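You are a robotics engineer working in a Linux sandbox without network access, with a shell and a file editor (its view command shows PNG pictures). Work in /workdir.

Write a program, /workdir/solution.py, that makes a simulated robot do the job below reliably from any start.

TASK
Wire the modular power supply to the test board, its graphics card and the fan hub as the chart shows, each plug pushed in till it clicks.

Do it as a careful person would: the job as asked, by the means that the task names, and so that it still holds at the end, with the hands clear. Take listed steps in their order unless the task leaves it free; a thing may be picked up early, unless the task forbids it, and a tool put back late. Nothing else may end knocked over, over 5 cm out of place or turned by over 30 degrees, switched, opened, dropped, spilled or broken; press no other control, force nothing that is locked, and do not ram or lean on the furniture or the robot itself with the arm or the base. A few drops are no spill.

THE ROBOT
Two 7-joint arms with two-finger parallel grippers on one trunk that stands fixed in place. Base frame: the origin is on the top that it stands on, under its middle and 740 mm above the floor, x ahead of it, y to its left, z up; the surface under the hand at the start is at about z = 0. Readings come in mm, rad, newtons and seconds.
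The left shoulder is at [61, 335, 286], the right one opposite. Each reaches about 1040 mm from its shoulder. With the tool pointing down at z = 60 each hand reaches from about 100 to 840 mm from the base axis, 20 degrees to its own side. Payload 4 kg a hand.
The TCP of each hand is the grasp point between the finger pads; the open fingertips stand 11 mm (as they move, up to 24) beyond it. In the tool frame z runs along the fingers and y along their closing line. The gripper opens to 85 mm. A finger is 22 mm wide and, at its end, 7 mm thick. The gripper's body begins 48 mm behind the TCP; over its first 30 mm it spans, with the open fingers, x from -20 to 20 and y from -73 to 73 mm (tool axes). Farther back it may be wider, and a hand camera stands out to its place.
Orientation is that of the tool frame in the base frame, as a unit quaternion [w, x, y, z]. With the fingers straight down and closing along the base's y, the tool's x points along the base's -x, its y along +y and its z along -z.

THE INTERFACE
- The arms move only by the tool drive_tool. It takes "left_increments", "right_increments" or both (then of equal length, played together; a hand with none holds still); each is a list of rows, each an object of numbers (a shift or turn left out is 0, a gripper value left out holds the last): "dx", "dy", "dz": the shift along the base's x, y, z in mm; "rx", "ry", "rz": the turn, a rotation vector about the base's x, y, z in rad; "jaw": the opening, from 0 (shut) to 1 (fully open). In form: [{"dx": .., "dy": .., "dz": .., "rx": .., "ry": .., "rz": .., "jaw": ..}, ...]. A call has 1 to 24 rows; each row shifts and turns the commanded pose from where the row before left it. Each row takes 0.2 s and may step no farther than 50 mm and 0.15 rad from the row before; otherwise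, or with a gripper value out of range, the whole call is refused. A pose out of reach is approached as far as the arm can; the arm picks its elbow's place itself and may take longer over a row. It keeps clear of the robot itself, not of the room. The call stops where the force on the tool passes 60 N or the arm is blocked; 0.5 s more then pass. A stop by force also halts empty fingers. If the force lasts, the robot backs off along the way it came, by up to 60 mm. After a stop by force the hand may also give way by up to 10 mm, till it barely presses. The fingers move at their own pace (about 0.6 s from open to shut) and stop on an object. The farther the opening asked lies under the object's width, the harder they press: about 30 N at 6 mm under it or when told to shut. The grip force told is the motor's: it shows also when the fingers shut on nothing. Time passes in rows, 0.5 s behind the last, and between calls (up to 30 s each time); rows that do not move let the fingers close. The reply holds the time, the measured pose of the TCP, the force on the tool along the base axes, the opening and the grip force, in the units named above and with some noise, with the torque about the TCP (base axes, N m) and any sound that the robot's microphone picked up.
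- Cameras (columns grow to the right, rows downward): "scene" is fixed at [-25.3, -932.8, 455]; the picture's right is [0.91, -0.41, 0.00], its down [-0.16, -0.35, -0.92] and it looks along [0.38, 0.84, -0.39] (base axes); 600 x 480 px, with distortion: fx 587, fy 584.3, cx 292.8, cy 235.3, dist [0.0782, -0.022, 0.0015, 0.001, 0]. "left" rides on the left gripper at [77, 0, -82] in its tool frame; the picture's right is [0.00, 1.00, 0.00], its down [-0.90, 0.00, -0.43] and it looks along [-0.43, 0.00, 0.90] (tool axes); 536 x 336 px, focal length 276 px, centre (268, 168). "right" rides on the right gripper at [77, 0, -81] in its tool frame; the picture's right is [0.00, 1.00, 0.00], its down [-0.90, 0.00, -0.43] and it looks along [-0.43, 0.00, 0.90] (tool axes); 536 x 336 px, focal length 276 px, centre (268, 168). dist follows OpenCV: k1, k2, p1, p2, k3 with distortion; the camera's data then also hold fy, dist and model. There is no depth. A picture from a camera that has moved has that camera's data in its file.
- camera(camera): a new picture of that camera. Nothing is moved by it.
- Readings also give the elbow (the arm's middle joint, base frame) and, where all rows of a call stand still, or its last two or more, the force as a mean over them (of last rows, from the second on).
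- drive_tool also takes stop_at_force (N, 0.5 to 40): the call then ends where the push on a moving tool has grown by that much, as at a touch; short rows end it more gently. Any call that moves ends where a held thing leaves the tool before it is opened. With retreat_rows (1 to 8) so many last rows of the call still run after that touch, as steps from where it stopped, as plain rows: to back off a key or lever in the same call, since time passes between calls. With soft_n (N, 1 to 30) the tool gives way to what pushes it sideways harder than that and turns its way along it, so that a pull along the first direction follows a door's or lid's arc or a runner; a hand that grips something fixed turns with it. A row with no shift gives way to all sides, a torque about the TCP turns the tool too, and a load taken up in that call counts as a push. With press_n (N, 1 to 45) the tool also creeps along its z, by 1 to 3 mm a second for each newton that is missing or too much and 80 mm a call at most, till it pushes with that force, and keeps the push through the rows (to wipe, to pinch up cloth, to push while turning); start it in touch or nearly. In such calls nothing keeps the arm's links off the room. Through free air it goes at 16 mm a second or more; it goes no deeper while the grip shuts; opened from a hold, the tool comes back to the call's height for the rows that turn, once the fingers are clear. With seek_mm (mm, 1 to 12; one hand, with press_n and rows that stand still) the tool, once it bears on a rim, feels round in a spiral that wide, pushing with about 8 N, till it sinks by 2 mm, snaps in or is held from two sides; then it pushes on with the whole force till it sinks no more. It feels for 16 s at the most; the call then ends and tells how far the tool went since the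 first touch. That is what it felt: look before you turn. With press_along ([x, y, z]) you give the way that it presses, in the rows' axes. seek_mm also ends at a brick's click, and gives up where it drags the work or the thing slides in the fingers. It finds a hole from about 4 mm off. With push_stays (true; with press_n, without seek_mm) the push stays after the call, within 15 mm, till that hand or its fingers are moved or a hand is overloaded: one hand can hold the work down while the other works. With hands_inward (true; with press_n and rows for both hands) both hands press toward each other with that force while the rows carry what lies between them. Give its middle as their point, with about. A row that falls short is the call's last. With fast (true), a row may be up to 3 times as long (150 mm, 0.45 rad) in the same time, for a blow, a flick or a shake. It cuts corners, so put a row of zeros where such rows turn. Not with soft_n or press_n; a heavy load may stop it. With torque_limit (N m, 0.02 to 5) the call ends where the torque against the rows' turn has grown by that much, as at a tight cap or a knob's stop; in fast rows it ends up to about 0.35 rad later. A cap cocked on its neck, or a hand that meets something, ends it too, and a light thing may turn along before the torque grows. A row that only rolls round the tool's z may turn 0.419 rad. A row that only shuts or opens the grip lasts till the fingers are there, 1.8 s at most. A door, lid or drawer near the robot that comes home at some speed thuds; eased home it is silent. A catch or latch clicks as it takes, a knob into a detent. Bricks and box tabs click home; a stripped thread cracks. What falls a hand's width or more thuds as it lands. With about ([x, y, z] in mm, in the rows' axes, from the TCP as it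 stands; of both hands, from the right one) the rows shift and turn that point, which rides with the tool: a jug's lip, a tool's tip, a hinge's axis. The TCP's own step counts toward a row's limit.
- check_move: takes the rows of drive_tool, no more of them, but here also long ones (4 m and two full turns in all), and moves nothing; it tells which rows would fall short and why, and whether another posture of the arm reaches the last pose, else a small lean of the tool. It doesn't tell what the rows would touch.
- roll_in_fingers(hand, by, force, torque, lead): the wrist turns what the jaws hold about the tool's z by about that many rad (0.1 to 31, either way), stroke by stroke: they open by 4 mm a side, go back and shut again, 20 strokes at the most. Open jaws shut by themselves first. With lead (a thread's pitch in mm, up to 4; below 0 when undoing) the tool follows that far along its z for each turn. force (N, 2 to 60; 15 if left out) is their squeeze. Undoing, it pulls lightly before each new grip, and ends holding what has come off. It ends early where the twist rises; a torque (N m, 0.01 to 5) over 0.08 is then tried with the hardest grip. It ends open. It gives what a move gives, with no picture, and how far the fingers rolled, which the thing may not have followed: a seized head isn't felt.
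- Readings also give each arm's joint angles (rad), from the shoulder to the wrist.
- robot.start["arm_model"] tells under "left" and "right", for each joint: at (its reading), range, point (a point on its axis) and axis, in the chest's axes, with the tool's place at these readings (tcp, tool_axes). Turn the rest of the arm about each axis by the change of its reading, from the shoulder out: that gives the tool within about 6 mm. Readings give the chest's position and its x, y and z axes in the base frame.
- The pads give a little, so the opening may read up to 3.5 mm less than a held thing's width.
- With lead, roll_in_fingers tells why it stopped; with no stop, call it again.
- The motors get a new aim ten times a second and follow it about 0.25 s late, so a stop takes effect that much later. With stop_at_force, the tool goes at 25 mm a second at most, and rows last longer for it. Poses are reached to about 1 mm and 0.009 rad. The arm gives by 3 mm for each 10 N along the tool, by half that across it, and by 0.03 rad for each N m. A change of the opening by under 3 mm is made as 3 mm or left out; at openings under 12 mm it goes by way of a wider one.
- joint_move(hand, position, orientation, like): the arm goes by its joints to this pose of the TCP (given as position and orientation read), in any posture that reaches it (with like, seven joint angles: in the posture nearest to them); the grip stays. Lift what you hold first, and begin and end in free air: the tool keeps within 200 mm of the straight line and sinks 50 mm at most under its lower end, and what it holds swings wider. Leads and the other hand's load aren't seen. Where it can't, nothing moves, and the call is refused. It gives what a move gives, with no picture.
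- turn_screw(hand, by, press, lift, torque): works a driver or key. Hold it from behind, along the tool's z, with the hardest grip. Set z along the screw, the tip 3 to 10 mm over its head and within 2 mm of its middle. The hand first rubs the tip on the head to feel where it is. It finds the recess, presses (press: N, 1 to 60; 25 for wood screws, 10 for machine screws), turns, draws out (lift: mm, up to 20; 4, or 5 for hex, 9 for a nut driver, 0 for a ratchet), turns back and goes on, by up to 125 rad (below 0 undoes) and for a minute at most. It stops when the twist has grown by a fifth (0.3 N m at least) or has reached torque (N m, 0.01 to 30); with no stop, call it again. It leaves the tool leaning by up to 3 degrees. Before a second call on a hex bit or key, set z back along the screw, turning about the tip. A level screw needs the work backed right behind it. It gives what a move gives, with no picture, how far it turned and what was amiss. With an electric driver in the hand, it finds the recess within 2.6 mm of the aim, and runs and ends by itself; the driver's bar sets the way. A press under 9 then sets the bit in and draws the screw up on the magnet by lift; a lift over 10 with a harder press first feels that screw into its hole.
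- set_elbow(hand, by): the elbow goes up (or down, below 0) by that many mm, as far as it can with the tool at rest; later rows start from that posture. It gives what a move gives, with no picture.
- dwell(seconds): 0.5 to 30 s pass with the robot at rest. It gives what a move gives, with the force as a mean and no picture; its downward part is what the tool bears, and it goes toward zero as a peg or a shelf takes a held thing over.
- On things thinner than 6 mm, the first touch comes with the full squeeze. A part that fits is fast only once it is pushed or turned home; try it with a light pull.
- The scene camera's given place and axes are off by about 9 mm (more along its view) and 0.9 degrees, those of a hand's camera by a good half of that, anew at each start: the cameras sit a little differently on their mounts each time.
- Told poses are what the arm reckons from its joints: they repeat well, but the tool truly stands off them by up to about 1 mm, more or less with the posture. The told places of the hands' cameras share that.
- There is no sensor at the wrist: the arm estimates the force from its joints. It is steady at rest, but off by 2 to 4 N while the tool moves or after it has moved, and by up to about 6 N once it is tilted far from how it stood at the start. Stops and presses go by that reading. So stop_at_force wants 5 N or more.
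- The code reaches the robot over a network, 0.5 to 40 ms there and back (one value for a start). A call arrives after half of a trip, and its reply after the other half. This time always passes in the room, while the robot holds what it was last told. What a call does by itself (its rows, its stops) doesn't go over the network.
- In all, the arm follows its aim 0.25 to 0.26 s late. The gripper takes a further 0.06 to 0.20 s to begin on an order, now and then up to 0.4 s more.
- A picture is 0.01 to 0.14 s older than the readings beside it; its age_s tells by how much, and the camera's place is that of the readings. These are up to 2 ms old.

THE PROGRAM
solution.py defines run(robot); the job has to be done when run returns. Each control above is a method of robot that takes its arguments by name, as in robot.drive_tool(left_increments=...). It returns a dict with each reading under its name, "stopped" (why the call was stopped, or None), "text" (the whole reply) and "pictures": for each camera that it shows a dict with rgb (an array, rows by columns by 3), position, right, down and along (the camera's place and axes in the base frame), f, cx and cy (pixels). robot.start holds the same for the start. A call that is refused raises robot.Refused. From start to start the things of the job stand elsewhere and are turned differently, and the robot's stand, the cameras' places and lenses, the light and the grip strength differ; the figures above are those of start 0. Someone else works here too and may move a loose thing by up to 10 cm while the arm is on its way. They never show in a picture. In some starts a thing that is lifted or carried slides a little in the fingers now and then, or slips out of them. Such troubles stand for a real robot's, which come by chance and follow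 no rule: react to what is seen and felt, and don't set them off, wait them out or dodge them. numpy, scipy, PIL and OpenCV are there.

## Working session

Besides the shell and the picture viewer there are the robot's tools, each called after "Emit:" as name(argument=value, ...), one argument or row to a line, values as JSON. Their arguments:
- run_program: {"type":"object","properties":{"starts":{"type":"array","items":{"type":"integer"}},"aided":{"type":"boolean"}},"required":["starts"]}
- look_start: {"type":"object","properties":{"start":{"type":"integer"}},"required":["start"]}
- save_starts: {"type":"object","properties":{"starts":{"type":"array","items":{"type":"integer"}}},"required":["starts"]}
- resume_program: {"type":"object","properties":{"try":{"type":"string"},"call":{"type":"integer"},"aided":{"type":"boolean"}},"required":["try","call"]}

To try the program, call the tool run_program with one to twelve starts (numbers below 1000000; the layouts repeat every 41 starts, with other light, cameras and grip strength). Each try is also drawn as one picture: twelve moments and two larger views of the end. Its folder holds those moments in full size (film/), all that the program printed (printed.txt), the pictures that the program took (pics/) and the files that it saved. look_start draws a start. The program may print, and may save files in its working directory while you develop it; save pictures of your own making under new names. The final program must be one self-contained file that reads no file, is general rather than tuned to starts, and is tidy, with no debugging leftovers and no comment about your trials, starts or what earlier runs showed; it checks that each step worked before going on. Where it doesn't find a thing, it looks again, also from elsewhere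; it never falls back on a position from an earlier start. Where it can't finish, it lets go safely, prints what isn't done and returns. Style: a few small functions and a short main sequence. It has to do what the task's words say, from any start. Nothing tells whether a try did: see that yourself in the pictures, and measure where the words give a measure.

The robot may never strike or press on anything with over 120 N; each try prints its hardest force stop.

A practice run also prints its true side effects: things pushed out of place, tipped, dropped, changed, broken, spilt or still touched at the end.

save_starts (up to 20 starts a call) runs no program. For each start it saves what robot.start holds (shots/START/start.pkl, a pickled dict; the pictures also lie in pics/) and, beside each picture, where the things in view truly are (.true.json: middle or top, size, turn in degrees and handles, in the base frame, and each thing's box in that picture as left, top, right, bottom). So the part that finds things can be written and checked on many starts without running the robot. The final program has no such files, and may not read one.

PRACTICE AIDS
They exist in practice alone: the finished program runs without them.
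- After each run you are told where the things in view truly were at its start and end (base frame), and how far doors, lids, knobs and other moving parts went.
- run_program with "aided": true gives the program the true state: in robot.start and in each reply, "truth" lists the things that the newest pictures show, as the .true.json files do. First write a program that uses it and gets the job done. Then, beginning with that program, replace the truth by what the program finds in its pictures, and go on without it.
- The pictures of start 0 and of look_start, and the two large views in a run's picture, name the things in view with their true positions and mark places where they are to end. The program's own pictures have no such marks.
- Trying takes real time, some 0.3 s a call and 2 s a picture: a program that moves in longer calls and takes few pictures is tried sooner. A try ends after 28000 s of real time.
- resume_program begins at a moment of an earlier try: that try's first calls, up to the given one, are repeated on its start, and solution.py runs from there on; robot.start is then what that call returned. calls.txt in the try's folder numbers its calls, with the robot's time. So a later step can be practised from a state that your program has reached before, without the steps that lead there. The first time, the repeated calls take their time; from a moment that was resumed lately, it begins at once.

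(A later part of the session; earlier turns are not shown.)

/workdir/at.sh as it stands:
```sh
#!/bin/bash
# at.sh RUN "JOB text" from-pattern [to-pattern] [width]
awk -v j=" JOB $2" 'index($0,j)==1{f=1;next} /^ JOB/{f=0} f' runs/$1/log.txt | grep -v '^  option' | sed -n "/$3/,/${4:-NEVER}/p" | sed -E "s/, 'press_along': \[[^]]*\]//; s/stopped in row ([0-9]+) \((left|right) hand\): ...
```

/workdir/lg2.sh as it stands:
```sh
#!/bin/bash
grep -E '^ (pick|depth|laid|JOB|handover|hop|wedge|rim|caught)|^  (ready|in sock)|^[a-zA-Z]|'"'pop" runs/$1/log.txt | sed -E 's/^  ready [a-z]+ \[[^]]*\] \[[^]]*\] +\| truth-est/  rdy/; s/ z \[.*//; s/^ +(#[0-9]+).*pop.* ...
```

```bash
cd /workdir && for s in 3 25 12 10 0; do grep -E "^ fixture|^  sockets" runs/023_start$s/log.txt | sed -E 's/ +/ /g' | cut -c1-100 | tr '\n' ';'; echo; done; ./at.sh 023_start12 "black test board 1" " rim" "slipped" 150 | tail -22; ./at.sh 023_start10 "black test board 0" " hop" "not click" 150
```

```text
 fixture power supply [461.1 -92.5 0. 0. 0. 0.1] [-4.1 0.2 0. 0. 0. -1.2] [0.5 0.77]; sockets [ 1. -0.2 1.2]; fixture test board [311.3 121.8 0. 0. 0. -0. ] [ 2.4 2.6 0. 0. 0. -1.4] [0.38 0.54]; sockets [ 0.4 -0.1 -0.6];
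 fixture power supply [ 360.8 -242.8 0. 0. 0. -0.2] [-1.6 0.2 0. 0. 0. -0.7] [0.37 0.44]; fixture power supply [ 361.5 -242.3 0. 0. 0. 0. ] [0.7 0.5 0. 0. 0. 0.2] [0.41 0.78]; sockets [ 0.1 -0.2 -0.1]; fixture test board [211.4 -28.3 0. 0. 0. 0.4] [ 1.7 0.4 0. 0. 0. -0.1] [0.34 0.57]; fixture test board [210.9 -27.8 0. 0. 0. 0.1] [-0.5 0.5 0. 0. 0. -0.3] [0.39 0.55]; fixture test board [210.7 -27.6 0. 0. 0. 0. ] [-0.2 0.2 0. 0. 0. -0. ] [0.38 0.56]; sockets [ 0.2 0.1 -0.5];
 fixture power supply [ 411.6 -244.1 0. 0. 0. -0.2] [-5.3 1.4 0. 0. 0. 0.3] [0.48 0.76]; sockets [-0.2 1.5 -0.5]; fixture test board [260.8 -28.6 0. 0. 0. 0.1] [-7.1 -0. 0. 0. 0. 0.6] [0.4 0.52]; fixture test board [261.1 -28.4 0. 0. 0. -0.1] [ 0.3 0.2 0. 0. 0. -0.2] [0.41 0.49]; sockets [-0.4 0.1 -0.7]; sockets [-0.5 0.6 -0.7] [-0. -0.1 -0.5]; fixture test board [260.9 -28.6 0. 0. 0. 0.1] [-0.2 -0.2 0. 0. 0. 0.2] [0.43 0.51]; fixture test board [260.8 -28.9 0. 0. 0. 0.1] [-0. -0.3 0. 0. 0. -0. ] [0.39 0.52];
 fixture power supply [ 510.1 -141.1 0. 0. 0. -0.1] [-0.9 2.8 0. 0. 0. -0.3] [0.48 0.71]; sockets [ 0.3 -1.6 0.2]; fixture test board [361.1 72.7 0. 0. 0. -0.1] [ 1.9 1.6 0. 0. 0. -0.3] [0.4 0.49]; sockets [ 0.5 -0.3 0.1]; fixture test board [360.7 74.8 0. 0. 0. 0.1] [-0.4 2.1 0. 0. 0. 0.2] [0.38 0.54]; fixture test board [361. 75. 0. 0. 0. 0.2] [0.3 0.2 0. 0. 0. 0. ] [0.4 0.56]; sockets [ 1.5 -0.4 1.3];
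 fixture power supply [ 460.5 -193.5 0. 0. 0. 0.1] [-2.7 -1.9 0. 0. 0. -1.3] [0.46 0.17]; sockets [-4.1 1.8 -4.9]; fixture test board [310.8 21.5 0. 0. 0. 0.1] [ 3.6 1.1 0. 0. 0. -1.3] [0.41 0.56]; fixture test board [311. 21.7 0. 0. 0. -0.1] [ 0.1 0.2 0. 0. 0. -0.2] [0.38 0.51]; fixture test board [310.9 21.4 0. 0. 0. 0. ] [-0.1 -0.3 0. 0. 0. 0.2] [0.39 0.51]; sockets [ 0.3 -0. -0.4];
hop 0 1.8 3.7 [0.1 5.2]
#251 dr l 457.8 [298.6,-130.2,55.6] F [-0.9,-2.6,19.0] w 52.4 38.5 {press_n: 20,soft_n: 3} 
#252 dr l 459.7 [298.6,-130.5,55.1] F [-1.8,-1.6,25.4] w 52.4 38.4 {press_n: 27,soft_n: 3} 
#253 dr l 461.7 [298.7,-131.5,54.1] F [-1.0,-2.1,26.7] w 52.4 38.5 {press_n: 27,soft_n: 3} 
#254 dr l 463.3 [300.7,-130.9,41.4] F [-0.2,-0.9,2.2] w 0.0 25.0 {press_n: 33,soft_n: 3} STOP6 the held thing left the tool; the commanded pose is now
depth 20.5 False
#255 dr l 464.5 [303.3,-131.0,41.3] F [-1.6,0.8,1.6] w 0.0 27.4 
#256 dr l 465.6 [295.1,-130.8,41.4] F [0.6,0.5,1.2] w 0.0 27.0 
#257 dr l 466.7 [298.2,-131.2,41.7] F [-1.9,1.1,1.7] w 0.0 26.8 
caught 8.2
#258 dr l 468.9 [299.5,-131.1,81.2] F [-0.5,-1.3,-0.4] w 0.0 27.7 {saf: 20} 
#259 dr l 469.8 [297.9,-123.7,82.2] F [-0.3,-0.7,-1.8] w 0.0 27.1 {saf: 20} 
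#260 snap 31 left
#261 jm r 471.7 [236.3,-408.3,360.7] e 0.5 dq 0.03 F [-0.9,-1.5,-0.8] w 66.4 
#262 jm r 473.8 [210.8,-308.2,369.8] e 0.1 dq 0.03 F [2.0,-1.2,-1.6] w 66.4 
#263 jm r 475.9 [155.0,-250.9,366.2] e 0.6 dq 0.07 F [0.1,0.6,-0.2] w 66.4 
#264 jm r 478.4 [108.7,-145.4,298.1] e 0.4 dq 0.04 F [0.0,-0.9,0.0] w 66.4 
#265 jm r 480.9 [114.9,-145.6,142.7] e 0.3 dq 0.12 F [-1.5,-1.0,-0.9] w 66.4 
#266 jm r 482.4 [144.2,-140.6,74.9] e 0.2 dq 0.09 F [-0.7,-2.1,-1.4] w 66.4 
#267 snap 32 right
sockets [-0.5 0.6 -0.7] [-0. -0.1 -0.5]
black plug,test board: the plug slipped out of the fingers
hop 0 0 3.3 [-0.1 0.5]
#158 dr l 285.1 [396.4,-22.4,56.7] F [-1.0,-1.5,18.8] w 52.4 41.2 {press_n: 20,soft_n: 3} 
#159 dr l 287.0 [396.5,-22.4,50.7] F [-2.5,0.4,25.5] w 52.4 40.4 {press_n: 27,soft_n: 3} 
#160 dr l 288.9 [396.6,-22.5,50.2] F [-2.5,0.2,25.3] w 52.4 40.9 {press_n: 27,soft_n: 3} 
#161 dr l 290.9 [396.6,-22.5,47.1] F [-2.0,1.6,31.2] w 52.4 40.7 {press_n: 33,soft_n: 3} 
depth 14.9 False
#162 dr l 291.6 [396.6,-22.3,47.2] F [3.8,-4.8,7.1] w 52.4 40.8 
#163 dr l 292.3 [396.6,-22.3,47.3] F [1.7,-4.4,1.4] w 52.4 40.6 
#164 dr l 293.4 [396.6,-22.3,47.3] F [-5.9,-2.4,2.7] w 52.4 40.9 
#165 dr l 294.5 [396.6,-22.2,47.4] F [9.1,-6.2,-1.0] w 52.4 40.3 
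#166 dr l 295.6 [396.6,-22.2,47.4] F [3.0,-4.5,2.2] w 52.4 41.0 
caught 0.0
#167 dr l 297.1 [396.7,-22.2,47.4] F [-0.1,1.8,0.7] w 67.2 0.1 
#168 dr l 299.2 [396.0,-1.9,80.5] F [0.8,-1.1,-3.3] w 67.2 0.1 {saf: 20} 
#169 dr l 300.3 [395.5,-0.8,80.1] F [-0.7,-0.6,-1.1] w 35.9 0.3 
#170 dr l 301.1 [396.9,-4.6,79.1] F [-0.1,0.0,-1.2] w 35.9 0.2 {saf: 20} 
#171 dr l 302.6 [396.8,-3.7,77.0] F [0.0,0.4,0.1] w 35.9 0.3 {saf: 6} STOP5 touch
#172 dr l 304.5 [396.4,0.9,67.1] F [-0.7,6.1,14.7] w 36.5 1.7 {press_n: 20,soft_n: 3} 
#173 dr l 306.4 [395.9,4.6,61.5] F [0.1,4.3,23.3] w 36.5 1.1 {press_n: 27,soft_n: 3} 
#174 dr l 308.3 [396.6,6.2,57.9] F [-1.2,4.6,34.2] w 36.7 2.5 {press_n: 33,soft_n: 3} 
#175 dr l 310.2 [396.4,6.3,57.0] F [-0.3,3.7,39.6] w 37.3 3.8 {press_n: 39,soft_n: 3} 
#176 dr l 312.1 [396.5,6.5,56.3] F [-0.8,2.4,44.2] w 34.8 10.5 {press_n: 45,soft_n: 3} 
#177 dr l 314.0 [396.5,6.9,55.8] F [-0.8,2.8,45.1] w 34.3 7.8 {press_n: 45,soft_n: 3} 
wedge [ 2.9 24. ] 0
#178 dr l 314.8 [396.3,7.1,56.6] F [8.0,-7.6,9.5] w 33.5 3.9 
#179 dr l 315.5 [396.4,7.0,56.7] F [2.3,-4.0,3.7] w 33.2 4.0 
#180 dr l 316.2 [396.5,7.0,56.9] F [0.5,-2.3,3.1] w 33.2 2.4 
#181 dr l 316.9 [397.0,6.6,57.7] F [-0.7,-2.6,1.1] w 32.4 0.3 
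#182 dr l 318.0 [396.8,7.4,59.9] F [-0.4,-0.6,4.6] w 66.4 0.1 
black plug,test board: the plug did not click
```

```bash
cd /workdir && wc -l p*.py dbg.py && cat b.sh && cat p1_head.py p2_arm.py
```

```text
   82 p1_head.py
  250 p2_arm.py
  188 p3_vision.py
   75 p4_things.py
  118 p5_cell.py
  117 p6_plugs.py
  240 p7_plan.py
  309 p8_act.py
   76 dbg.py
 1455 total
./mk.sh p1_head.py p2_arm.py p3_vision.py p4_things.py p5_cell.py p6_plugs.py p7_plan.py p8_act.py "$@" dbg.py
"""Wires the modular power supply to the test board, its graphics card and the fan hub.

Lengths are in mm. A plug's frame has x along its nose, z towards its latch and its origin on the front of its body.
A socket's frame is that of the plug seated in it.
"""
import itertools
from contextlib import suppress
from types import SimpleNamespace as Record

import cv2
import numpy as np
from numpy.linalg import inv, norm
from scipy.optimize import least_squares
from scipy.spatial.transform import Rotation as Rot

random = np.random.default_rng(0)


class Trouble(Exception):
    """A step did not work out."""


# ---------------------------------------------------------------- geometry

def turn(axes, *degrees):
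    angles = np.stack(np.broadcast_arrays(*degrees), -1)
    return Rot.from_euler(axes, angles.reshape(-1, len(axes)), degrees=True).as_matrix().reshape(*angles.shape[:-1], 3, 3)


def pose(place=(0, 0, 0), axes=np.eye(3)):
    place, axes = np.asarray(place, float), np.asarray(axes)
    T = np.zeros(np.broadcast_shapes(place.shape[:-1], axes.shape[:-2]) + (4, 4))
    T[..., :3, :3], T[..., :3, 3], T[..., 3, 3] = axes, place, 1
    return T


def apply(T, points):
    """Points (n, 3) carried by one pose or by a stack of poses."""
    points = np.asarray(points, float)
    return points @ np.swapaxes(T[..., :3, :3], -1, -2) + (T[..., :3, 3] if points.ndim == 1 else T[..., None, :3, 3])


def unit(v):
    return v / (norm(v, axis=-1, keepdims=True) + 1e-9)


def raised(T, by):
    return pose([0, 0, by]) @ T


def change(A, B):
    """Shift and rotation vector from pose A to pose B."""
    return B[:3, 3] - A[:3, 3], Rot.from_matrix(B[:3, :3] @ A[:3, :3].T).as_rotvec()


def between(*poses):
    """Poses in short steps from the first pose (left out) through the others."""
    path = []
    for A, B in zip(poses, poses[1:]):
        move, spin = change(A, B)
        n = int(max(1, np.ceil(norm(move) / 130), np.ceil(norm(spin) / 0.6)))
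        path += [pose(A[:3, 3] + move * k / n, Rot.from_rotvec(spin * k / n).as_matrix() @ A[:3, :3]) for k in range(1, n + 1)]
    return path


def box_gap(points, low, high):
    """Signed distance from points to a box."""
    out = np.maximum(low - points, points - high)
    return norm(np.maximum(out, 0), axis=-1) + np.minimum(out.max(-1), 0)


def angle(A, B):
    """The angles between the axes of poses, in rad."""
    return np.arccos(np.clip(((A[..., :3, :3] * B[..., :3, :3]).sum((-1, -2)) - 1) / 2, -1, 1))


def ahead(by):
    return pose([by, 0, 0])


def back(by):
    return pose([0, 0, -by])


# ---------------------------------------------------------------- arms

LIMITS = np.array([[-3.05, 3.05], [-2.19, 2.19], [-3.05, 3.05], [0.04, 2.53], [-3.05, 3.05], [-2.04, 2.04], [-3.05, 3.05]])
UPPER, FORE, HAND = 421.0, 314.5, 309.5
HAND_BALLS = np.array([[0, 0, -70, 25], [0, 48, -66, 20], [0, -48, -66, 20], [0, 32, -34, 17], [0, -32, -34, 17], [0, 0, -110, 40],
                       [0, 0, -160, 46], [0, 0, -230, 46], [0, 0, -310, 55], [83, 0, -94, 20], [55, 25, -160, 22], [55, -25, -160, 22]], float)
RADII = np.r_[55, 55, 60, 70, 50, 45, HAND_BALLS[:, 3]]
BLOCKED = 100
OVER_LEADS = 190


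def tip(width):
    """How far the fingertips stand beyond the TCP at an opening."""
    return 11.1 + 0.93 * (np.sqrt(57.15 ** 2 - (width / 2 - 4.8) ** 2) - 43)


def crowding(gaps, wanted):
    """A cost for gaps that are smaller than wanted, and a far higher one for overlaps."""
    return 6 * np.clip(1 - gaps / wanted, 0, 1) ** 2 + BLOCKED * (gaps < 0) * (1 - gaps / 20)


class Arm:
    def __init__(self, cell, name):
        self.cell, self.name = cell, name
        self.side = 1 if name == 'left' else -1
        self.shoulder = np.array([60., 330 * self.side, 286])
        self.signs = np.array([-self.side, 1, self.side, 1, self.side, 1, self.side])
        self.lens, self.tint, self.rest = inv(self.tool) @ told(cell.last['pictures'][name]), np.zeros(2), self.joints
        self.grip = None

    def read(self, what):
        return np.array(self.cell.last[f'{self.name}_{what}'], float)

    @property
    def tool(self):
        return pose(self.read('position'), Rot.from_quat(np.roll(self.read('orientation'), -1)).as_matrix())

    @property
    def joints(self):
        return self.read('joint angles')

    @property
    def width(self):
        return float(self.read('width'))

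    @property
    def fingers(self):
        return [(0, side * (self.width / 2 + 4), tip(self.width) - z) for side in (-1, 1) for z in (8, 30)]

    @property
    def force(self):
        return self.read('contact_force')

    @property
    def plug(self):
        return self.tool @ inv(self.grip.pose)

    @property
    def other(self):
        return self.cell.right if self.side > 0 else self.cell.left

    def forward(self, q):
        """Tool poses and the middles of the balls that stand for the arm, at joint angles (n, 7)."""
        q = np.atleast_2d(q) * self.signs
        upper = Rot.from_euler('ZYZ', q[:, :3]).as_matrix()
        fore = upper @ Rot.from_euler('Y', q[:, 3:4]).as_matrix()
        hand = fore @ Rot.from_euler('ZYZ', q[:, 4:]).as_matrix() * [-1, -1, 1]
        elbow = self.shoulder + UPPER * upper[:, :, 2]
        T = pose(elbow + FORE * fore[:, :, 2] + HAND * hand[:, :, 2], hand)
        links = [self.shoulder + k * UPPER * upper[:, :, 2] for k in (0.3, 0.55, 0.8, 1)] + [elbow + k * FORE * fore[:, :, 2] for k in (0.3, 0.65)]
        return T, np.concatenate([np.stack(links, 1), apply(T, HAND_BALLS[:, :3])], 1)

    def postures(self, T):
        """Joint angles that put the tool at T, for many places of the elbow; stretched out where T is too far."""
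        wrist = apply(T, [0, 0, -HAND])
        way, reach = unit(wrist - self.shoulder), np.clip(norm(wrist - self.shoulder), 150, UPPER + FORE - 0.01)
        near = (UPPER ** 2 - FORE ** 2 + reach ** 2) / (2 * reach)
        up, swing = unit([0, 0, 1.] - way * way[2]), np.radians(np.arange(-80, 81, 8))[:, None]
        elbow = near * way + np.sqrt(max(UPPER ** 2 - near ** 2, 1)) * (np.cos(swing) * up + np.sin(swing) * np.cross(way, up))
        upper, fore = unit(elbow), unit(reach * way - elbow)
        hinge = unit(np.cross(upper, fore))
        first = Rot.from_matrix(np.stack([np.cross(hinge, upper), hinge, upper], -1)).as_euler('ZYZ')
        last = Rot.from_matrix(np.stack([np.cross(hinge, fore), hinge, fore], 1) @ T[:3, :3] * [-1, -1, 1]).as_euler('ZYZ')
        bend = np.arccos(np.clip((upper * fore).sum(1), -1, 1))
        both = lambda angles: (angles, angles * [1, -1, 1] + [np.pi, 0, np.pi])
        q = np.vstack([np.c_[a, bend, b] for a in both(first) for b in both(last)]) * self.signs
        return (q + np.pi) % (2 * np.pi) - np.pi

    def from_pedestal(self, points):
        return box_gap(points, self.shoulder - [20, 20, 286], self.shoulder + 20) - 45

    def room(self, points, others=None):
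        """The distance from points to the things around and to the other arm (at joint angles `others`)."""
        (tool,), (balls,) = self.other.forward(self.other.joints if others is None else others)
        gaps = norm(points[..., None, :] - np.r_[balls, apply(tool, self.other.fingers)], axis=-1) - np.r_[RADII, [12] * 4]
        return np.min([self.cell.clearance(points), gaps.min(-1), self.other.from_pedestal(points)], 0)

    def cost(self, q, others=None):
        """How badly postures near the joints' limits and whatever the arm could touch."""
        balls = self.forward(q)[1]
        room = np.minimum(q - LIMITS[:, 0], LIMITS[:, 1] - q)
        cost = crowding(room - 0.06, 0.25).sum(1) + BLOCKED * (q[:, 3] < 0.3) + (707 - balls[:, 3, 2]) / 400
        gaps = self.room(balls, others)
        gaps[:, 5:] = np.minimum(gaps[:, 5:], self.from_pedestal(balls[:, 5:]) - 20)
        return cost + crowding(gaps - RADII, np.where(RADII > 44, 60, 20)).sum(1)

    def roughly(self, poses):
        """A quick stand-in for the cost of many tool poses that leaves the arm's postures out."""
        balls = apply(poses, HAND_BALLS[:, :3])
        way = balls[:, 8] - self.shoulder
        gaps = np.min([self.cell.clearance(balls), self.from_pedestal(balls), self.other.from_pedestal(balls)], 0)
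        return (crowding(230 - np.abs(norm(way, axis=1) - 490), 60) + crowding(gaps - HAND_BALLS[:, 3], 20).sum(1)
                + 4 * np.clip(-(unit(unit(way) - [0, 0, 1.5]) * poses[:, :3, 2]).sum(1), 0, 1))

    def plan(self, path, start=None, others=(None,)):
        """The cheapest chain of postures along tool poses, running on from the joint angles `start` if given.

        `others` tells where the other arm stands at each pose; its last entry holds for the remaining ones."""
        last, total, trail = (self.joints if start is None else start)[None], np.zeros(1), []
        for k, T in enumerate(path):
            q = self.postures(T)
            jump = np.abs(q[:, None] - last[None])
            swerve = jump[..., 1] * np.maximum(jump[..., 0], jump[..., 2]) + jump[..., 4] * jump[..., 5]
            rough = 20 * swerve ** 2 + BLOCKED * ((jump.max(2) > 1.3) | (swerve > 0.45))
            through = total + 0.3 * (jump ** 2).sum(2) + rough * (start is not None or k > 0)
            trail.append((q, through.argmin(1)))
            cost = self.cost(q, others[min(k, len(others) - 1)])
            total, last = through.min(1) + np.where(cost < BLOCKED, cost / np.sqrt(len(path)), cost), q
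        k, chain = total.argmin(), []
        for q, back in reversed(trail):
            chain.insert(0, q[k])
            k = back[k]
        return total.min(), chain

    def move_joints(self, T, q):
        try:
            reply = self.cell.call('joint_move', hand=self.name, position=T[:3, 3].tolist(), like=q.tolist(),
                                   orientation=np.roll(Rot.from_matrix(T[:3, :3]).as_quat(), 1).tolist())
        except Trouble:
            reply = self.shift(between(self.tool, T)[0], force=18)
        if reply['stopped'] or norm(change(self.tool, T)[0]) > 20:
            raise Trouble(f'the {self.name} arm did not get there: {reply["stopped"]}')

    def follow(self, *goals, then=()):
        """Moves the tool along straight lines through the goals, in postures from which the poses `then` can follow."""
        path = between(self.tool, *goals)
        for k, T in enumerate(path):
            cost, chain = self.plan(path[k:] + list(then), self.joints)
            if cost >= BLOCKED:
                raise Trouble(f'no free way for the {self.name} arm')
            self.move_joints(T, chain[0])

    def above(self, q):
        """A posture near q with the hand drawn back and its fingers lifted over the leads."""
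        (T,), _ = self.forward(q)
        lift = OVER_LEADS - apply(T, [0, 0, 24.])[2]
        near = self.postures(raised(T @ back(lift / 3), 0.75 * lift))
        return q if lift < 30 else near[np.argmin(norm(near - q, axis=1) + self.cost(near) / 20)]

    def way_to(self, q):
        """Postures in short steps along a free way for the empty hand to the posture q."""
        def costs(postures):
            tools = self.forward(postures)[0]
            tips, astray = self.room(apply(tools, self.fingers)).min(1), np.maximum(tools[:, 2, 3] - 600, 0) + np.maximum(50 - tools[:, 0, 3], 0)
            return self.cost(postures) + 20 * np.clip(1 - tips / 110, 0, 2) ** 2 + BLOCKED * (tips < 16) + astray / 25
        way = np.array([self.joints, *np.linspace(self.above(self.joints), self.above(q), 3), q])
        ends, share = costs(way[[0, -1]]).max(), np.linspace(0, 1, 12)[1:, None, None]
        for tries, doubt in enumerate((0, 0.2, 0.4, 0.3, 0.15, 0.8, 0.5, 0.3, 0.2, 1.2, 0.8, 0.5, 0.3, 0.2, 0.1)):
            n = 50 if doubt else 1
            ways = way + random.normal(size=(n, 5, 7)) * np.linspace(0, doubt, n)[:, None, None] * [[0], [0.6], [1], [0.6], [0]]
            legs = np.diff(ways, axis=1)
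            along = costs((ways[:, None, :-1] + legs[:, None] * share).reshape(-1, 7)).reshape(n, -1)
            best = np.argmin(along.mean(1) + along.max(1) / 4 + 2 * norm(legs, axis=2).sum(1))
            way = ways[best]
            if along[best].max() < ends + 3 + 3 * tries:
                return [step for a, b in itertools.pairwise(way) for step in np.linspace(a, b, int(np.abs(b - a).max() / 0.8) + 2)[1:]]
        raise Trouble(f'no free way for the {self.name} arm')

    def reach(self, goal, q):
        """Brings the empty hand to a goal and posture. Where the arm does not go as planned, the way is planned anew."""
        for _ in range(3):
            for step in self.way_to(q):
                if min(np.abs(step - end).max() for end in (self.joints, q)) > 0.12:
                    self.move_joints(self.forward(step)[0][0], step)
                    if np.abs(step - self.joints).max() > 0.45:
                        break
            else:
                return self.move_joints(goal, q)
        raise Trouble(f'the {self.name} arm did not get there')

    def withdraw(self):
        """Draws the open hand back and up from among the leads, giving way to any that catches on it."""
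        self.shift(self.tool @ back(60), force=12)
        for _ in range(6):
            lift = OVER_LEADS - apply(self.tool, [0, 0, 24.])[2]
            if lift < 30 or not self.shift(raised(self.tool @ back(lift / 3), 0.75 * lift), force=12)['stopped']:
                break
            self.shift(pose(30 * unit(self.force * [1, 1, 0.3] + random.normal(size=3))) @ self.tool, force=12)

    def retire(self):
        if np.abs(self.joints - self.rest).max() > 0.25:
            self.reach(self.forward(self.rest)[0][0], self.rest)

    def drive(self, rows, **options):
        return self.cell.call('drive_tool', **{self.name + '_increments': rows}, **options)

    def shift(self, goal, step=25., force=20):
        """A short straight move that ends early if it meets that force."""
        move, spin = change(self.tool, goal)
        n = int(np.clip(np.ceil(max(norm(move) / step, norm(spin) / 0.1)), 1, 24))
        return self.drive([dict(zip(('dx', 'dy', 'dz', 'rx', 'ry', 'rz'), (np.r_[move, spin] / n).tolist()))] * n, stop_at_force=force)

    def ease(self, goal):
        """Moves gently to a goal close by."""
        for force in (8, 14):
            if not self.shift(goal, 3, force)['stopped']:
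                break
        if norm(change(self.tool, goal)[0]) > 3:
            raise Trouble(f'something is in the way of the {self.name} hand')

    def jaws(self, width):
        self.drive([{'jaw': float(np.clip(width / 85, 0, 1))}])
        return self.width

    def see(self):
        picture = self.cell.robot.camera(camera=self.name)['pictures'][self.name]
        return View(picture, self.tool @ self.lens, self.tint, self.cell.known())

    def look(self, points, distance, way, unlike=()):
        """Takes a picture of one or more points from about that distance and direction, and from elsewhere than the views `unlike`."""
        n, way, points = 1500, unit(np.array(way, float)), np.atleast_2d(points)
        target = points.mean(0)
        ways = unit(way + random.normal(size=(n, 3)) * np.linspace(0, 0.7, n)[:, None])
        eyes = target + ways * distance * random.uniform(1, 1.4, (n, 1))
        right = unit(np.cross(random.normal(size=(n, 3)), ways))
        poses = pose(eyes, np.stack([right, np.cross(right, ways), -ways], -1) @ turn('x', -6)) @ inv(self.lens)
        costs = 10 * norm(ways - way, axis=1) + 10 * norm(eyes - target, axis=1) / distance + norm(poses - self.tool, axis=1)[:, :2].sum(1)
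        costs += BLOCKED * (self.room(apply(poses, self.fingers)).min(1) < 45)
        costs += 30 * np.mean([self.cell.hidden(point, eyes, self.other) for point in points], 0)
        for view in unlike:
            costs += 20 * np.clip(1 - norm(ways - unit(view.camera[:3, 3] - target), axis=1) / 0.7, 0, 1)
        options = [(costs[k], poses[k], *self.plan([poses[k]])) for k in np.argsort(costs + self.roughly(poses))[:50]]
        for cost, T, effort, (q,) in sorted(options, key=lambda option: option[0] + option[2])[:4]:
            if cost + effort < BLOCKED:
                with suppress(Trouble):
                    self.reach(T, q)
                    return self.see()
        raise Trouble(f'the {self.name} hand cannot look there')
```

```bash
cd /workdir && cat p7_plan.py
```

```text
# ---------------------------------------------------------------- choosing grips and ways

PLAY = 7
HALF_TURN = pose(axes=turn('z', 180))


def leaning(lean, roll=0):
    """A tool that points down at a plug's latch, leant towards its lead and rolled about it."""
    return pose(axes=turn('XYX', roll, -lean, 180))


def finger_points(width):
    """Points on the fingers, both shut on that width and open around it."""
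    pad = [(x, y, z) for x in (-11, -5.5, 0, 5.5, 11) for y in (0.5, PLAY + 7) for z in (0, 7, 16, 27)]
    link = [(x * side, PLAY + y, z) for side in (-1, 1) for x, y, z in ((8, 15, 9), (8, 15, 22), (14, 22, 38), (14, 0, 38), (14, 24, 52))]
    return np.array([(x, side * (width / 2 + y), tip(width) - z) for x, y, z in pad + link for side in (-1, 1)])


def grip_table(colour, kind):
    """Tool poses in a plug's frame that hold it by the sides of its body, by the sides of its nose, or flat by its nose and latch."""
    half, nose, stiff = WIDTH[colour] / 2, NOSE[colour], colour == 'black'
    (rear, front), high, width, frame = {'body': ((-13, 0), 5, 2 * half, pose()), 'nose': ((2, 9.5), nose, 2 * half - 2.8, pose()),
                                         'flat': ((2, 8), 3.5, nose + 8.6, pose([0, 0, 4.3 - nose / 2], turn('x', 90)))}[kind]
    face = np.mgrid[rear + 0.25:front:0.5, 0:1, -high + 0.25:high:0.5].reshape(3, -1).T
    spared, table = np.mgrid[-28:2.1, 0:1, -high - 1:high + 1.1].reshape(3, -1).T, []
    for lean, aside, deep in itertools.product(range(-180, 180, 10), np.arange(-10.5, 11, 1.5), range(10)):
        G = ahead((rear + front) / 2) @ leaning(lean) @ pose([aside, 0, deep - tip(width)])
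        under = lambda points, rim: ((np.abs((local := apply(inv(G), points))[:, 0]) < 11 - rim) & (local[:, 2] < tip(width) - rim)).sum() / 4
        area = under(face, 0.6)
        if area > 15 and (kind == 'body' or not under(spared, 0)):
            weak = (40 + 30 * stiff) / np.sqrt(area) + abs(aside) / 20 + 12 * stiff * max(0, 1 - abs(lean - 90) / 35)
            table.append(Record(pose=frame @ G, width=width, kind=kind, lean=lean, weak=weak))
    return table


GRIPS = {(colour, kind): grip_table(colour, kind) for colour in WIDTH for kind in ('body', 'nose', 'flat')}


def lead_grips(colour, P, lead, k):
    """Grips on the k-th point of a lead, and the pose that its plug takes when the lead runs straight from there."""
    way, width = unit(lead[k - 1] - lead[k + 1]), WIRE[colour]
    side = unit(np.cross(UP, way))
    straight = pose(lead[k] + (23 + 10 * k) * way, Rot.align_vectors([way], [P[:3, 0]])[0].as_matrix() @ P[:3, :3])
    frame = inv(straight) @ pose(lead[k], np.c_[way, side, np.cross(way, side)])
    return [Record(pose=frame @ leaning(lean, roll) @ pose([0, 0, deep - tip(width)]), width=width, kind='lead', lean=lean, weak=k + 16 / deep + abs(roll) / 20)
            for lean in range(-45, 46, 15) for roll in (-20, 0, 20) for deep in (2, 4, 7, 11)], straight


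def grip_costs(cell, grips, P, margin=0.4):
    """How badly each grip points or crowds the things around a plug at P."""
    tools, costs = P @ np.array([grip.pose for grip in grips]), np.full(len(grips), float(BLOCKED))
    some = tools[:, 2, 2] < margin / 20 - 0.32
    gaps = cell.clearance(apply(tools[some], finger_points(grips[0].width))).min(1)
    costs[some] = crowding(gaps - margin, 4) / 3 + BLOCKED * (gaps < margin) + 3 * (1 + tools[some, 2, 2])
    return costs


def blinds(grip):
    """Whether the hand's camera, with this grip, cannot see both the plug's nose and the socket before it."""
    x, _, z = apply(grip, [77., 0, -82])
    return not 22 < abs(np.degrees(np.arctan2(-x, z)) % 360 - 90) < 85


def best_grips(cell, grips, *poses):
    """For each lean the grip that does best at all these poses of the plug, with the camera on either side."""
    costs, best = sum(grip_costs(cell, grips, P) for P in poses) + [grip.weak for grip in grips], {}
    for k in np.argsort(costs)[:(costs < BLOCKED).sum()]:
        best.setdefault(grips[k].lean, k)
    return [Record(**{**vars(grips[k]), 'pose': G, 'cost': costs[k] + 7 * (grips[k].kind == 'body' and blinds(G))})
            for k in list(best.values())[:10] for G in (grips[k].pose, grips[k].pose @ HALF_TURN)]


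def rolled(P, offset, play):
    """The poses that jaws can roll a plug into by at most `play` degrees, if they meet its sides or, with an offset of 90 degrees, its faces."""
    roll = (np.degrees(np.arctan2(P[2, 1], P[2, 2])) + offset + 90) % 180 - 90
    if abs(P[2, 0]) > 0.85:
        return [P]
    return [P @ pose(axes=turn('x', jaws - roll)) for jaws in 3 * np.unique(np.round(np.clip([-18, 0, 18, roll * (abs(roll) > 18)], roll - play, roll + play) / 3)) if abs(jaws) < 62]


def route(cell, start, goal):
    """Plug poses from a start to a goal, over the things and the leads between them."""
    for height in range(min(55 + 20 * len(cell.seated), 135), 220, 25):
        a, b = (raised(P, max(0, height - P[2, 3])) for P in (start, goal))
        if cell.clearance(np.linspace(a[:3, 3], b[:3, 3], 20)).min() > 30:
            break
    return np.array([P for P, after in ((a, start), (b, goal)) if P[2, 3] > after[2, 3] + 5] + [goal])


def approach(cell, P, socket):
    return np.array([P, *route(cell, P, socket @ ahead(-32)), socket])


def strain(job, poses):
    """A cost for plug poses that would pull at the lead's other end, given that the lead needs room to bend."""
    if job.anchor is None:
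        return np.zeros(len(poses))
    bend = 7.5 * WIRE[job.colour]
    return crowding(LEAD[job.colour] + 10 - 2 * bend - norm(apply(poses, [-bend, 0, 0]) - apply(job.anchor, [-bend, 0, 0]), axis=-1), 70)


def poised(tool, gap):
    """Where a hand comes from to take something that lies: partly from behind and mostly from above."""
    return pose(gap * unit([0, 0, 2.] - tool[:3, 2])) @ tool


def hands_apart(first, second):
    """The gap between two hands with these grips on one plug."""
    balls = [apply(grip.pose, HAND_BALLS[:, :3]) for grip in (first, second)]
    fingers = apply(inv(first.pose) @ second.pose, finger_points(second.width))
    return min((norm(balls[0][:, None] - balls[1], axis=-1) - HAND_BALLS[:, 3:] - HAND_BALLS[:, 3]).min() / 2,
               *(parts_gap(fingers, hand_parts(first.width + play)).min() for play in (0, 2 * PLAY)))


def take_costs(job, grip):
    """What it costs to take a plug that is held by this grip with each of the grips that suit the socket."""
    gaps = np.array([hands_apart(grip, take) for take in job.takes])
    return [take.cost for take in job.takes] + crowding(gaps - 1.5, 12 if grip.kind == 'lead' else 4) / 2 + BLOCKED * (gaps < 1.5)


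def standoff(tool):
    """Where a hand waits before it takes a plug from the other one."""
    return tool @ pose([22, 0, -60])


def plan_direct(job, arm, grip, P, q):
    """The cost of taking the held plug from P straight into the socket."""
    cost = grip_costs(arm.cell, [grip], job.socket @ ahead(-3), -3)[0]
    if grip.kind != 'body' or cost >= BLOCKED:
        return BLOCKED
    return cost + arm.plan(between(*approach(arm.cell, P, job.socket) @ grip.pose), q, [arm.other.rest])[0]


def plan_handover(job, giver, grip, P, q, tries=5):
    """The best place and grip for the other hand to take the plug over and bring it to the socket."""
    cell, taker, n = giver.cell, giver.other, 20000
    takes, best = take_costs(job, grip), Record(cost=BLOCKED)
    if grip.kind == 'body' or takes.min() >= BLOCKED:
        return best
    which = random.choice(np.flatnonzero(takes < BLOCKED), n)
    places = pose((P[:3, 3] + job.socket[:3, 3]) / 2 * [1, 1, 0] + random.uniform([-160, -200, 90], [100, 200, 210], (n, 3)),
                  turn('ZYX', *random.uniform([0, -45, 0], [360, 100, 360], (n, 3)).T))
    gives, tools = places @ grip.pose, places @ np.array([take.pose for take in job.takes])[which]
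    costs = (takes[which] + 2 * (angle(places, P) + angle(places, job.socket)) + strain(job, places)
             + sum(norm(places[:, :3, 3] - T[:3, 3], axis=1) for T in (P, job.socket)) / 100
             + 8 * (np.maximum(gives[:, 2, 2] + 0.7, 0) + np.maximum(tools[:, 2, 2] + 0.7, 0) + np.abs(tools[:, 2, 1]) / 2) + 6 * (tools[:, 2, 0] < 0))
    few = np.argsort(costs)[:600]
    costs[few] += crowding(cell.clearance(places[few, :3, 3]) - 45, 50)
    for k in few[np.argsort(costs[few] + giver.roughly(gives[few]) + taker.roughly(standoff(tools[few])))[:tries]]:
        cost, chain = giver.plan(between(P @ grip.pose, *route(cell, P, places[k]) @ grip.pose), q, [taker.rest])
        if costs[k] + cost < best.cost:
            path = [standoff(tools[k]), tools[k]] + between(*approach(cell, places[k], job.socket) @ job.takes[which[k]].pose)
            more, postures = taker.plan(path, None, [chain[-1], chain[-1], giver.rest])
            if costs[k] + cost + more < best.cost:
                best = Record(cost=costs[k] + cost + more, place=places[k], tool=tools[k], posture=postures[0])
    return best


def clutter(views, points):
    """The share of points that something loose lies on."""
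    evidence, seen = np.array([view.glance('wire', points.reshape(-1, 3), 0) for view in views]).transpose(1, 0, 2)
    return np.clip(np.where(seen, evidence, 0.3).min(0), 0, 1).reshape(points.shape[:-1]).mean(-1)


def holds(cell, job, plug, views):
    """The ways to hold a plug: what the grip is for, the plug's pose once it is held, and the grips."""
    for P in rolled(plug, 90, 30):
        yield 'handover', P, best_grips(cell, GRIPS[job.colour, 'flat'], P)
    for P in rolled(plug, 0, 75 * NOSE[job.colour] / WIDTH[job.colour]):
        yield 'socket', P, best_grips(cell, GRIPS[job.colour, 'body'], P, job.socket)
        yield 'handover', P, best_grips(cell, GRIPS[job.colour, 'nose'], P)
        yield 'table', P, best_grips(cell, GRIPS[job.colour, 'body'], P)[:6]
    lead = trace(cell, job.colour, views, plug)
    for k in range(1, min(len(lead) - 1, 7)):
        grips, P = lead_grips(job.colour, plug, lead, k)
        yield 'lead', P, best_grips(cell, grips, P)[:8]


def pick_options(cell, job, plug, views):
    """The grips on a plug that either arm can reach, with their costs."""
    for use, P, grips in holds(cell, job, plug, views):
        onward = approach(cell, P, job.socket) if use == 'socket' else np.array([P, raised(P, 80)])
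        for grip, arm in itertools.product(grips, cell.arms):
            tool = P @ grip.pose
            if arm.roughly(tool[None])[0] < BLOCKED:
                effort, chain = arm.plan([poised(tool, 60), tool] + between(*onward @ grip.pose), None, [arm.other.rest])
                landing = [(x, side * (grip.width / 2 + y), tip(grip.width)) for x in (-10, -5, 0, 5, 10) for y in (4, 9, 14) for side in (-1, 1)]
                cost = (grip.cost + 40 * clutter(views, apply(tool, landing)) + norm(change(plug, job.socket)[0]) / 8 + 25 * angle(P, plug)
                        + sum(4 + 10 * (way == (arm.name, grip.lean)) for kind, way in job.tried if kind == grip.kind))
                if effort < BLOCKED:
                    yield Record(use=use, cost=cost, effort=effort, arm=arm, grip=grip, plug=plug, held=P, postures=chain)


def plan_pick(cell, job, plugs, views):
    """Which plug to take, with which hand, grip and posture."""
    options, best = [option for plug in plugs for option in pick_options(cell, job, plug, views)], Record(total=np.inf)
    stiff = 15 * (job.colour == 'black')
    for (use, extra), arm in itertools.product((('socket', 0), ('handover', stiff), ('lead', 10 + stiff), ('table', 60)), cell.arms):
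        for option in sorted((option for option in options if option.use == use and option.arm is arm), key=lambda option: option.cost + option.effort)[:5]:
            if option.cost + extra + 15 * (use in ('handover', 'lead')) < best.total:
                start = (job, arm, option.grip, option.held, option.postures[1])
                onward = 0 if use == 'table' else plan_direct(*start) if use == 'socket' else plan_handover(*start).cost
                option.total = option.cost + option.effort / 2 + extra + onward
                print('  option', use, arm.name, option.grip.lean, option.grip.pose[:3, 0].round(1), round(option.grip.pose[0, 3]), round(option.cost, 1), round(option.effort, 1), round(option.total, 1))  # dbg
                best = min(best, option, key=lambda option: option.total)
    if not options:
        raise Trouble(f'no hand can get at the {job.colour} plug')
    return best


def retake_costs(job, cell, places):
    """A rough cost of taking a plug from each place straight to the socket, even if it comes to lie a little turned."""
    level = pose(places[:, :3, 3] * [1, 1, 0] + [0, 0, 5.3], turn('z', np.degrees(np.arctan2(places[:, 1, 0], places[:, 0, 0]))))
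    roomiest = level[cell.clearance(level[:, :3, 3], table=False).argmax()]
    costs = [np.full(len(level), 70)]
    for grip in best_grips(cell, GRIPS[job.colour, 'body'], roomiest, job.socket)[:8]:
        turned = [level @ pose(axes=turn('z', yaw)) for yaw in (0, -8, 12)]
        fingers = [grip_costs(cell, [grip] * len(P), P) for P in turned]
        for arm in cell.arms:
            exact, *others = [arm.roughly(P @ grip.pose) + cost for P, cost in zip(turned, fingers)]
            costs.append(exact + np.minimum(others, 30).sum(0) / 3 + arm.roughly((job.socket @ grip.pose)[None]) + grip.cost / 2)
    return np.min(costs, 0) + 2 * angle(level, job.socket)


def plan_lay_down(job, arm):
    """Tool poses that bring the held plug to a free place on the table, where it is easy to take again."""
    cell, P, n = arm.cell, arm.plug, 30000
    tilts = random.uniform([0, -20, -180], [360, 50, 180], (n, 3)) * np.c_[np.ones(n), np.repeat(random.random((n, 1)) < 0.5, 2, 1)]
    places = pose(random.uniform(np.clip(P[:3, 3] - 280, [130, -540, 0], [600, 540, 0]), np.clip(P[:3, 3] + 280, [130, -540, 0], [600, 540, 0]), (n, 3)), turn('ZYX', *tilts.T))
    places[:, 2, 3] += 2 - apply(places, np.r_[CORNERS[job.colour], apply(arm.grip.pose, finger_points(arm.grip.width))])[..., 2].min(1)
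    costs = (angle(places, P) + norm(places[:, :3, 3] - job.home, axis=1) / 60 + 2 * strain(job, places) + 10 * norm(places[:, 2, :3] - UP, axis=1)
             + 10 * np.maximum((places @ arm.grip.pose)[:, 2, 2] + 0.7, 0) + 4 * crowding(cell.clearance(places[:, :3, 3], table=False) - 30, 50))
    places, costs = places[np.argsort(costs)[:1200]], np.sort(costs)[:1200]
    around = places[:, None, :3, 3] * [1, 1, 0] + np.mgrid[-45:46:15, -45:46:15, 3:4].reshape(3, -1).T
    costs += 30 * clutter(job.views, around) + arm.roughly(raised(places @ arm.grip.pose, 40)) + retake_costs(job, cell, places) / (1 + (job.colour != 'black'))
    ways = [np.array([*route(cell, P, raised(places[k], 15)), places[k]]) @ arm.grip.pose for k in np.argsort(costs)[:12]]
    efforts = [arm.plan(between(arm.tool, *way), arm.joints)[0] for way in ways]
    return ways[np.argmin(np.sort(costs)[:12] + efforts)]
```

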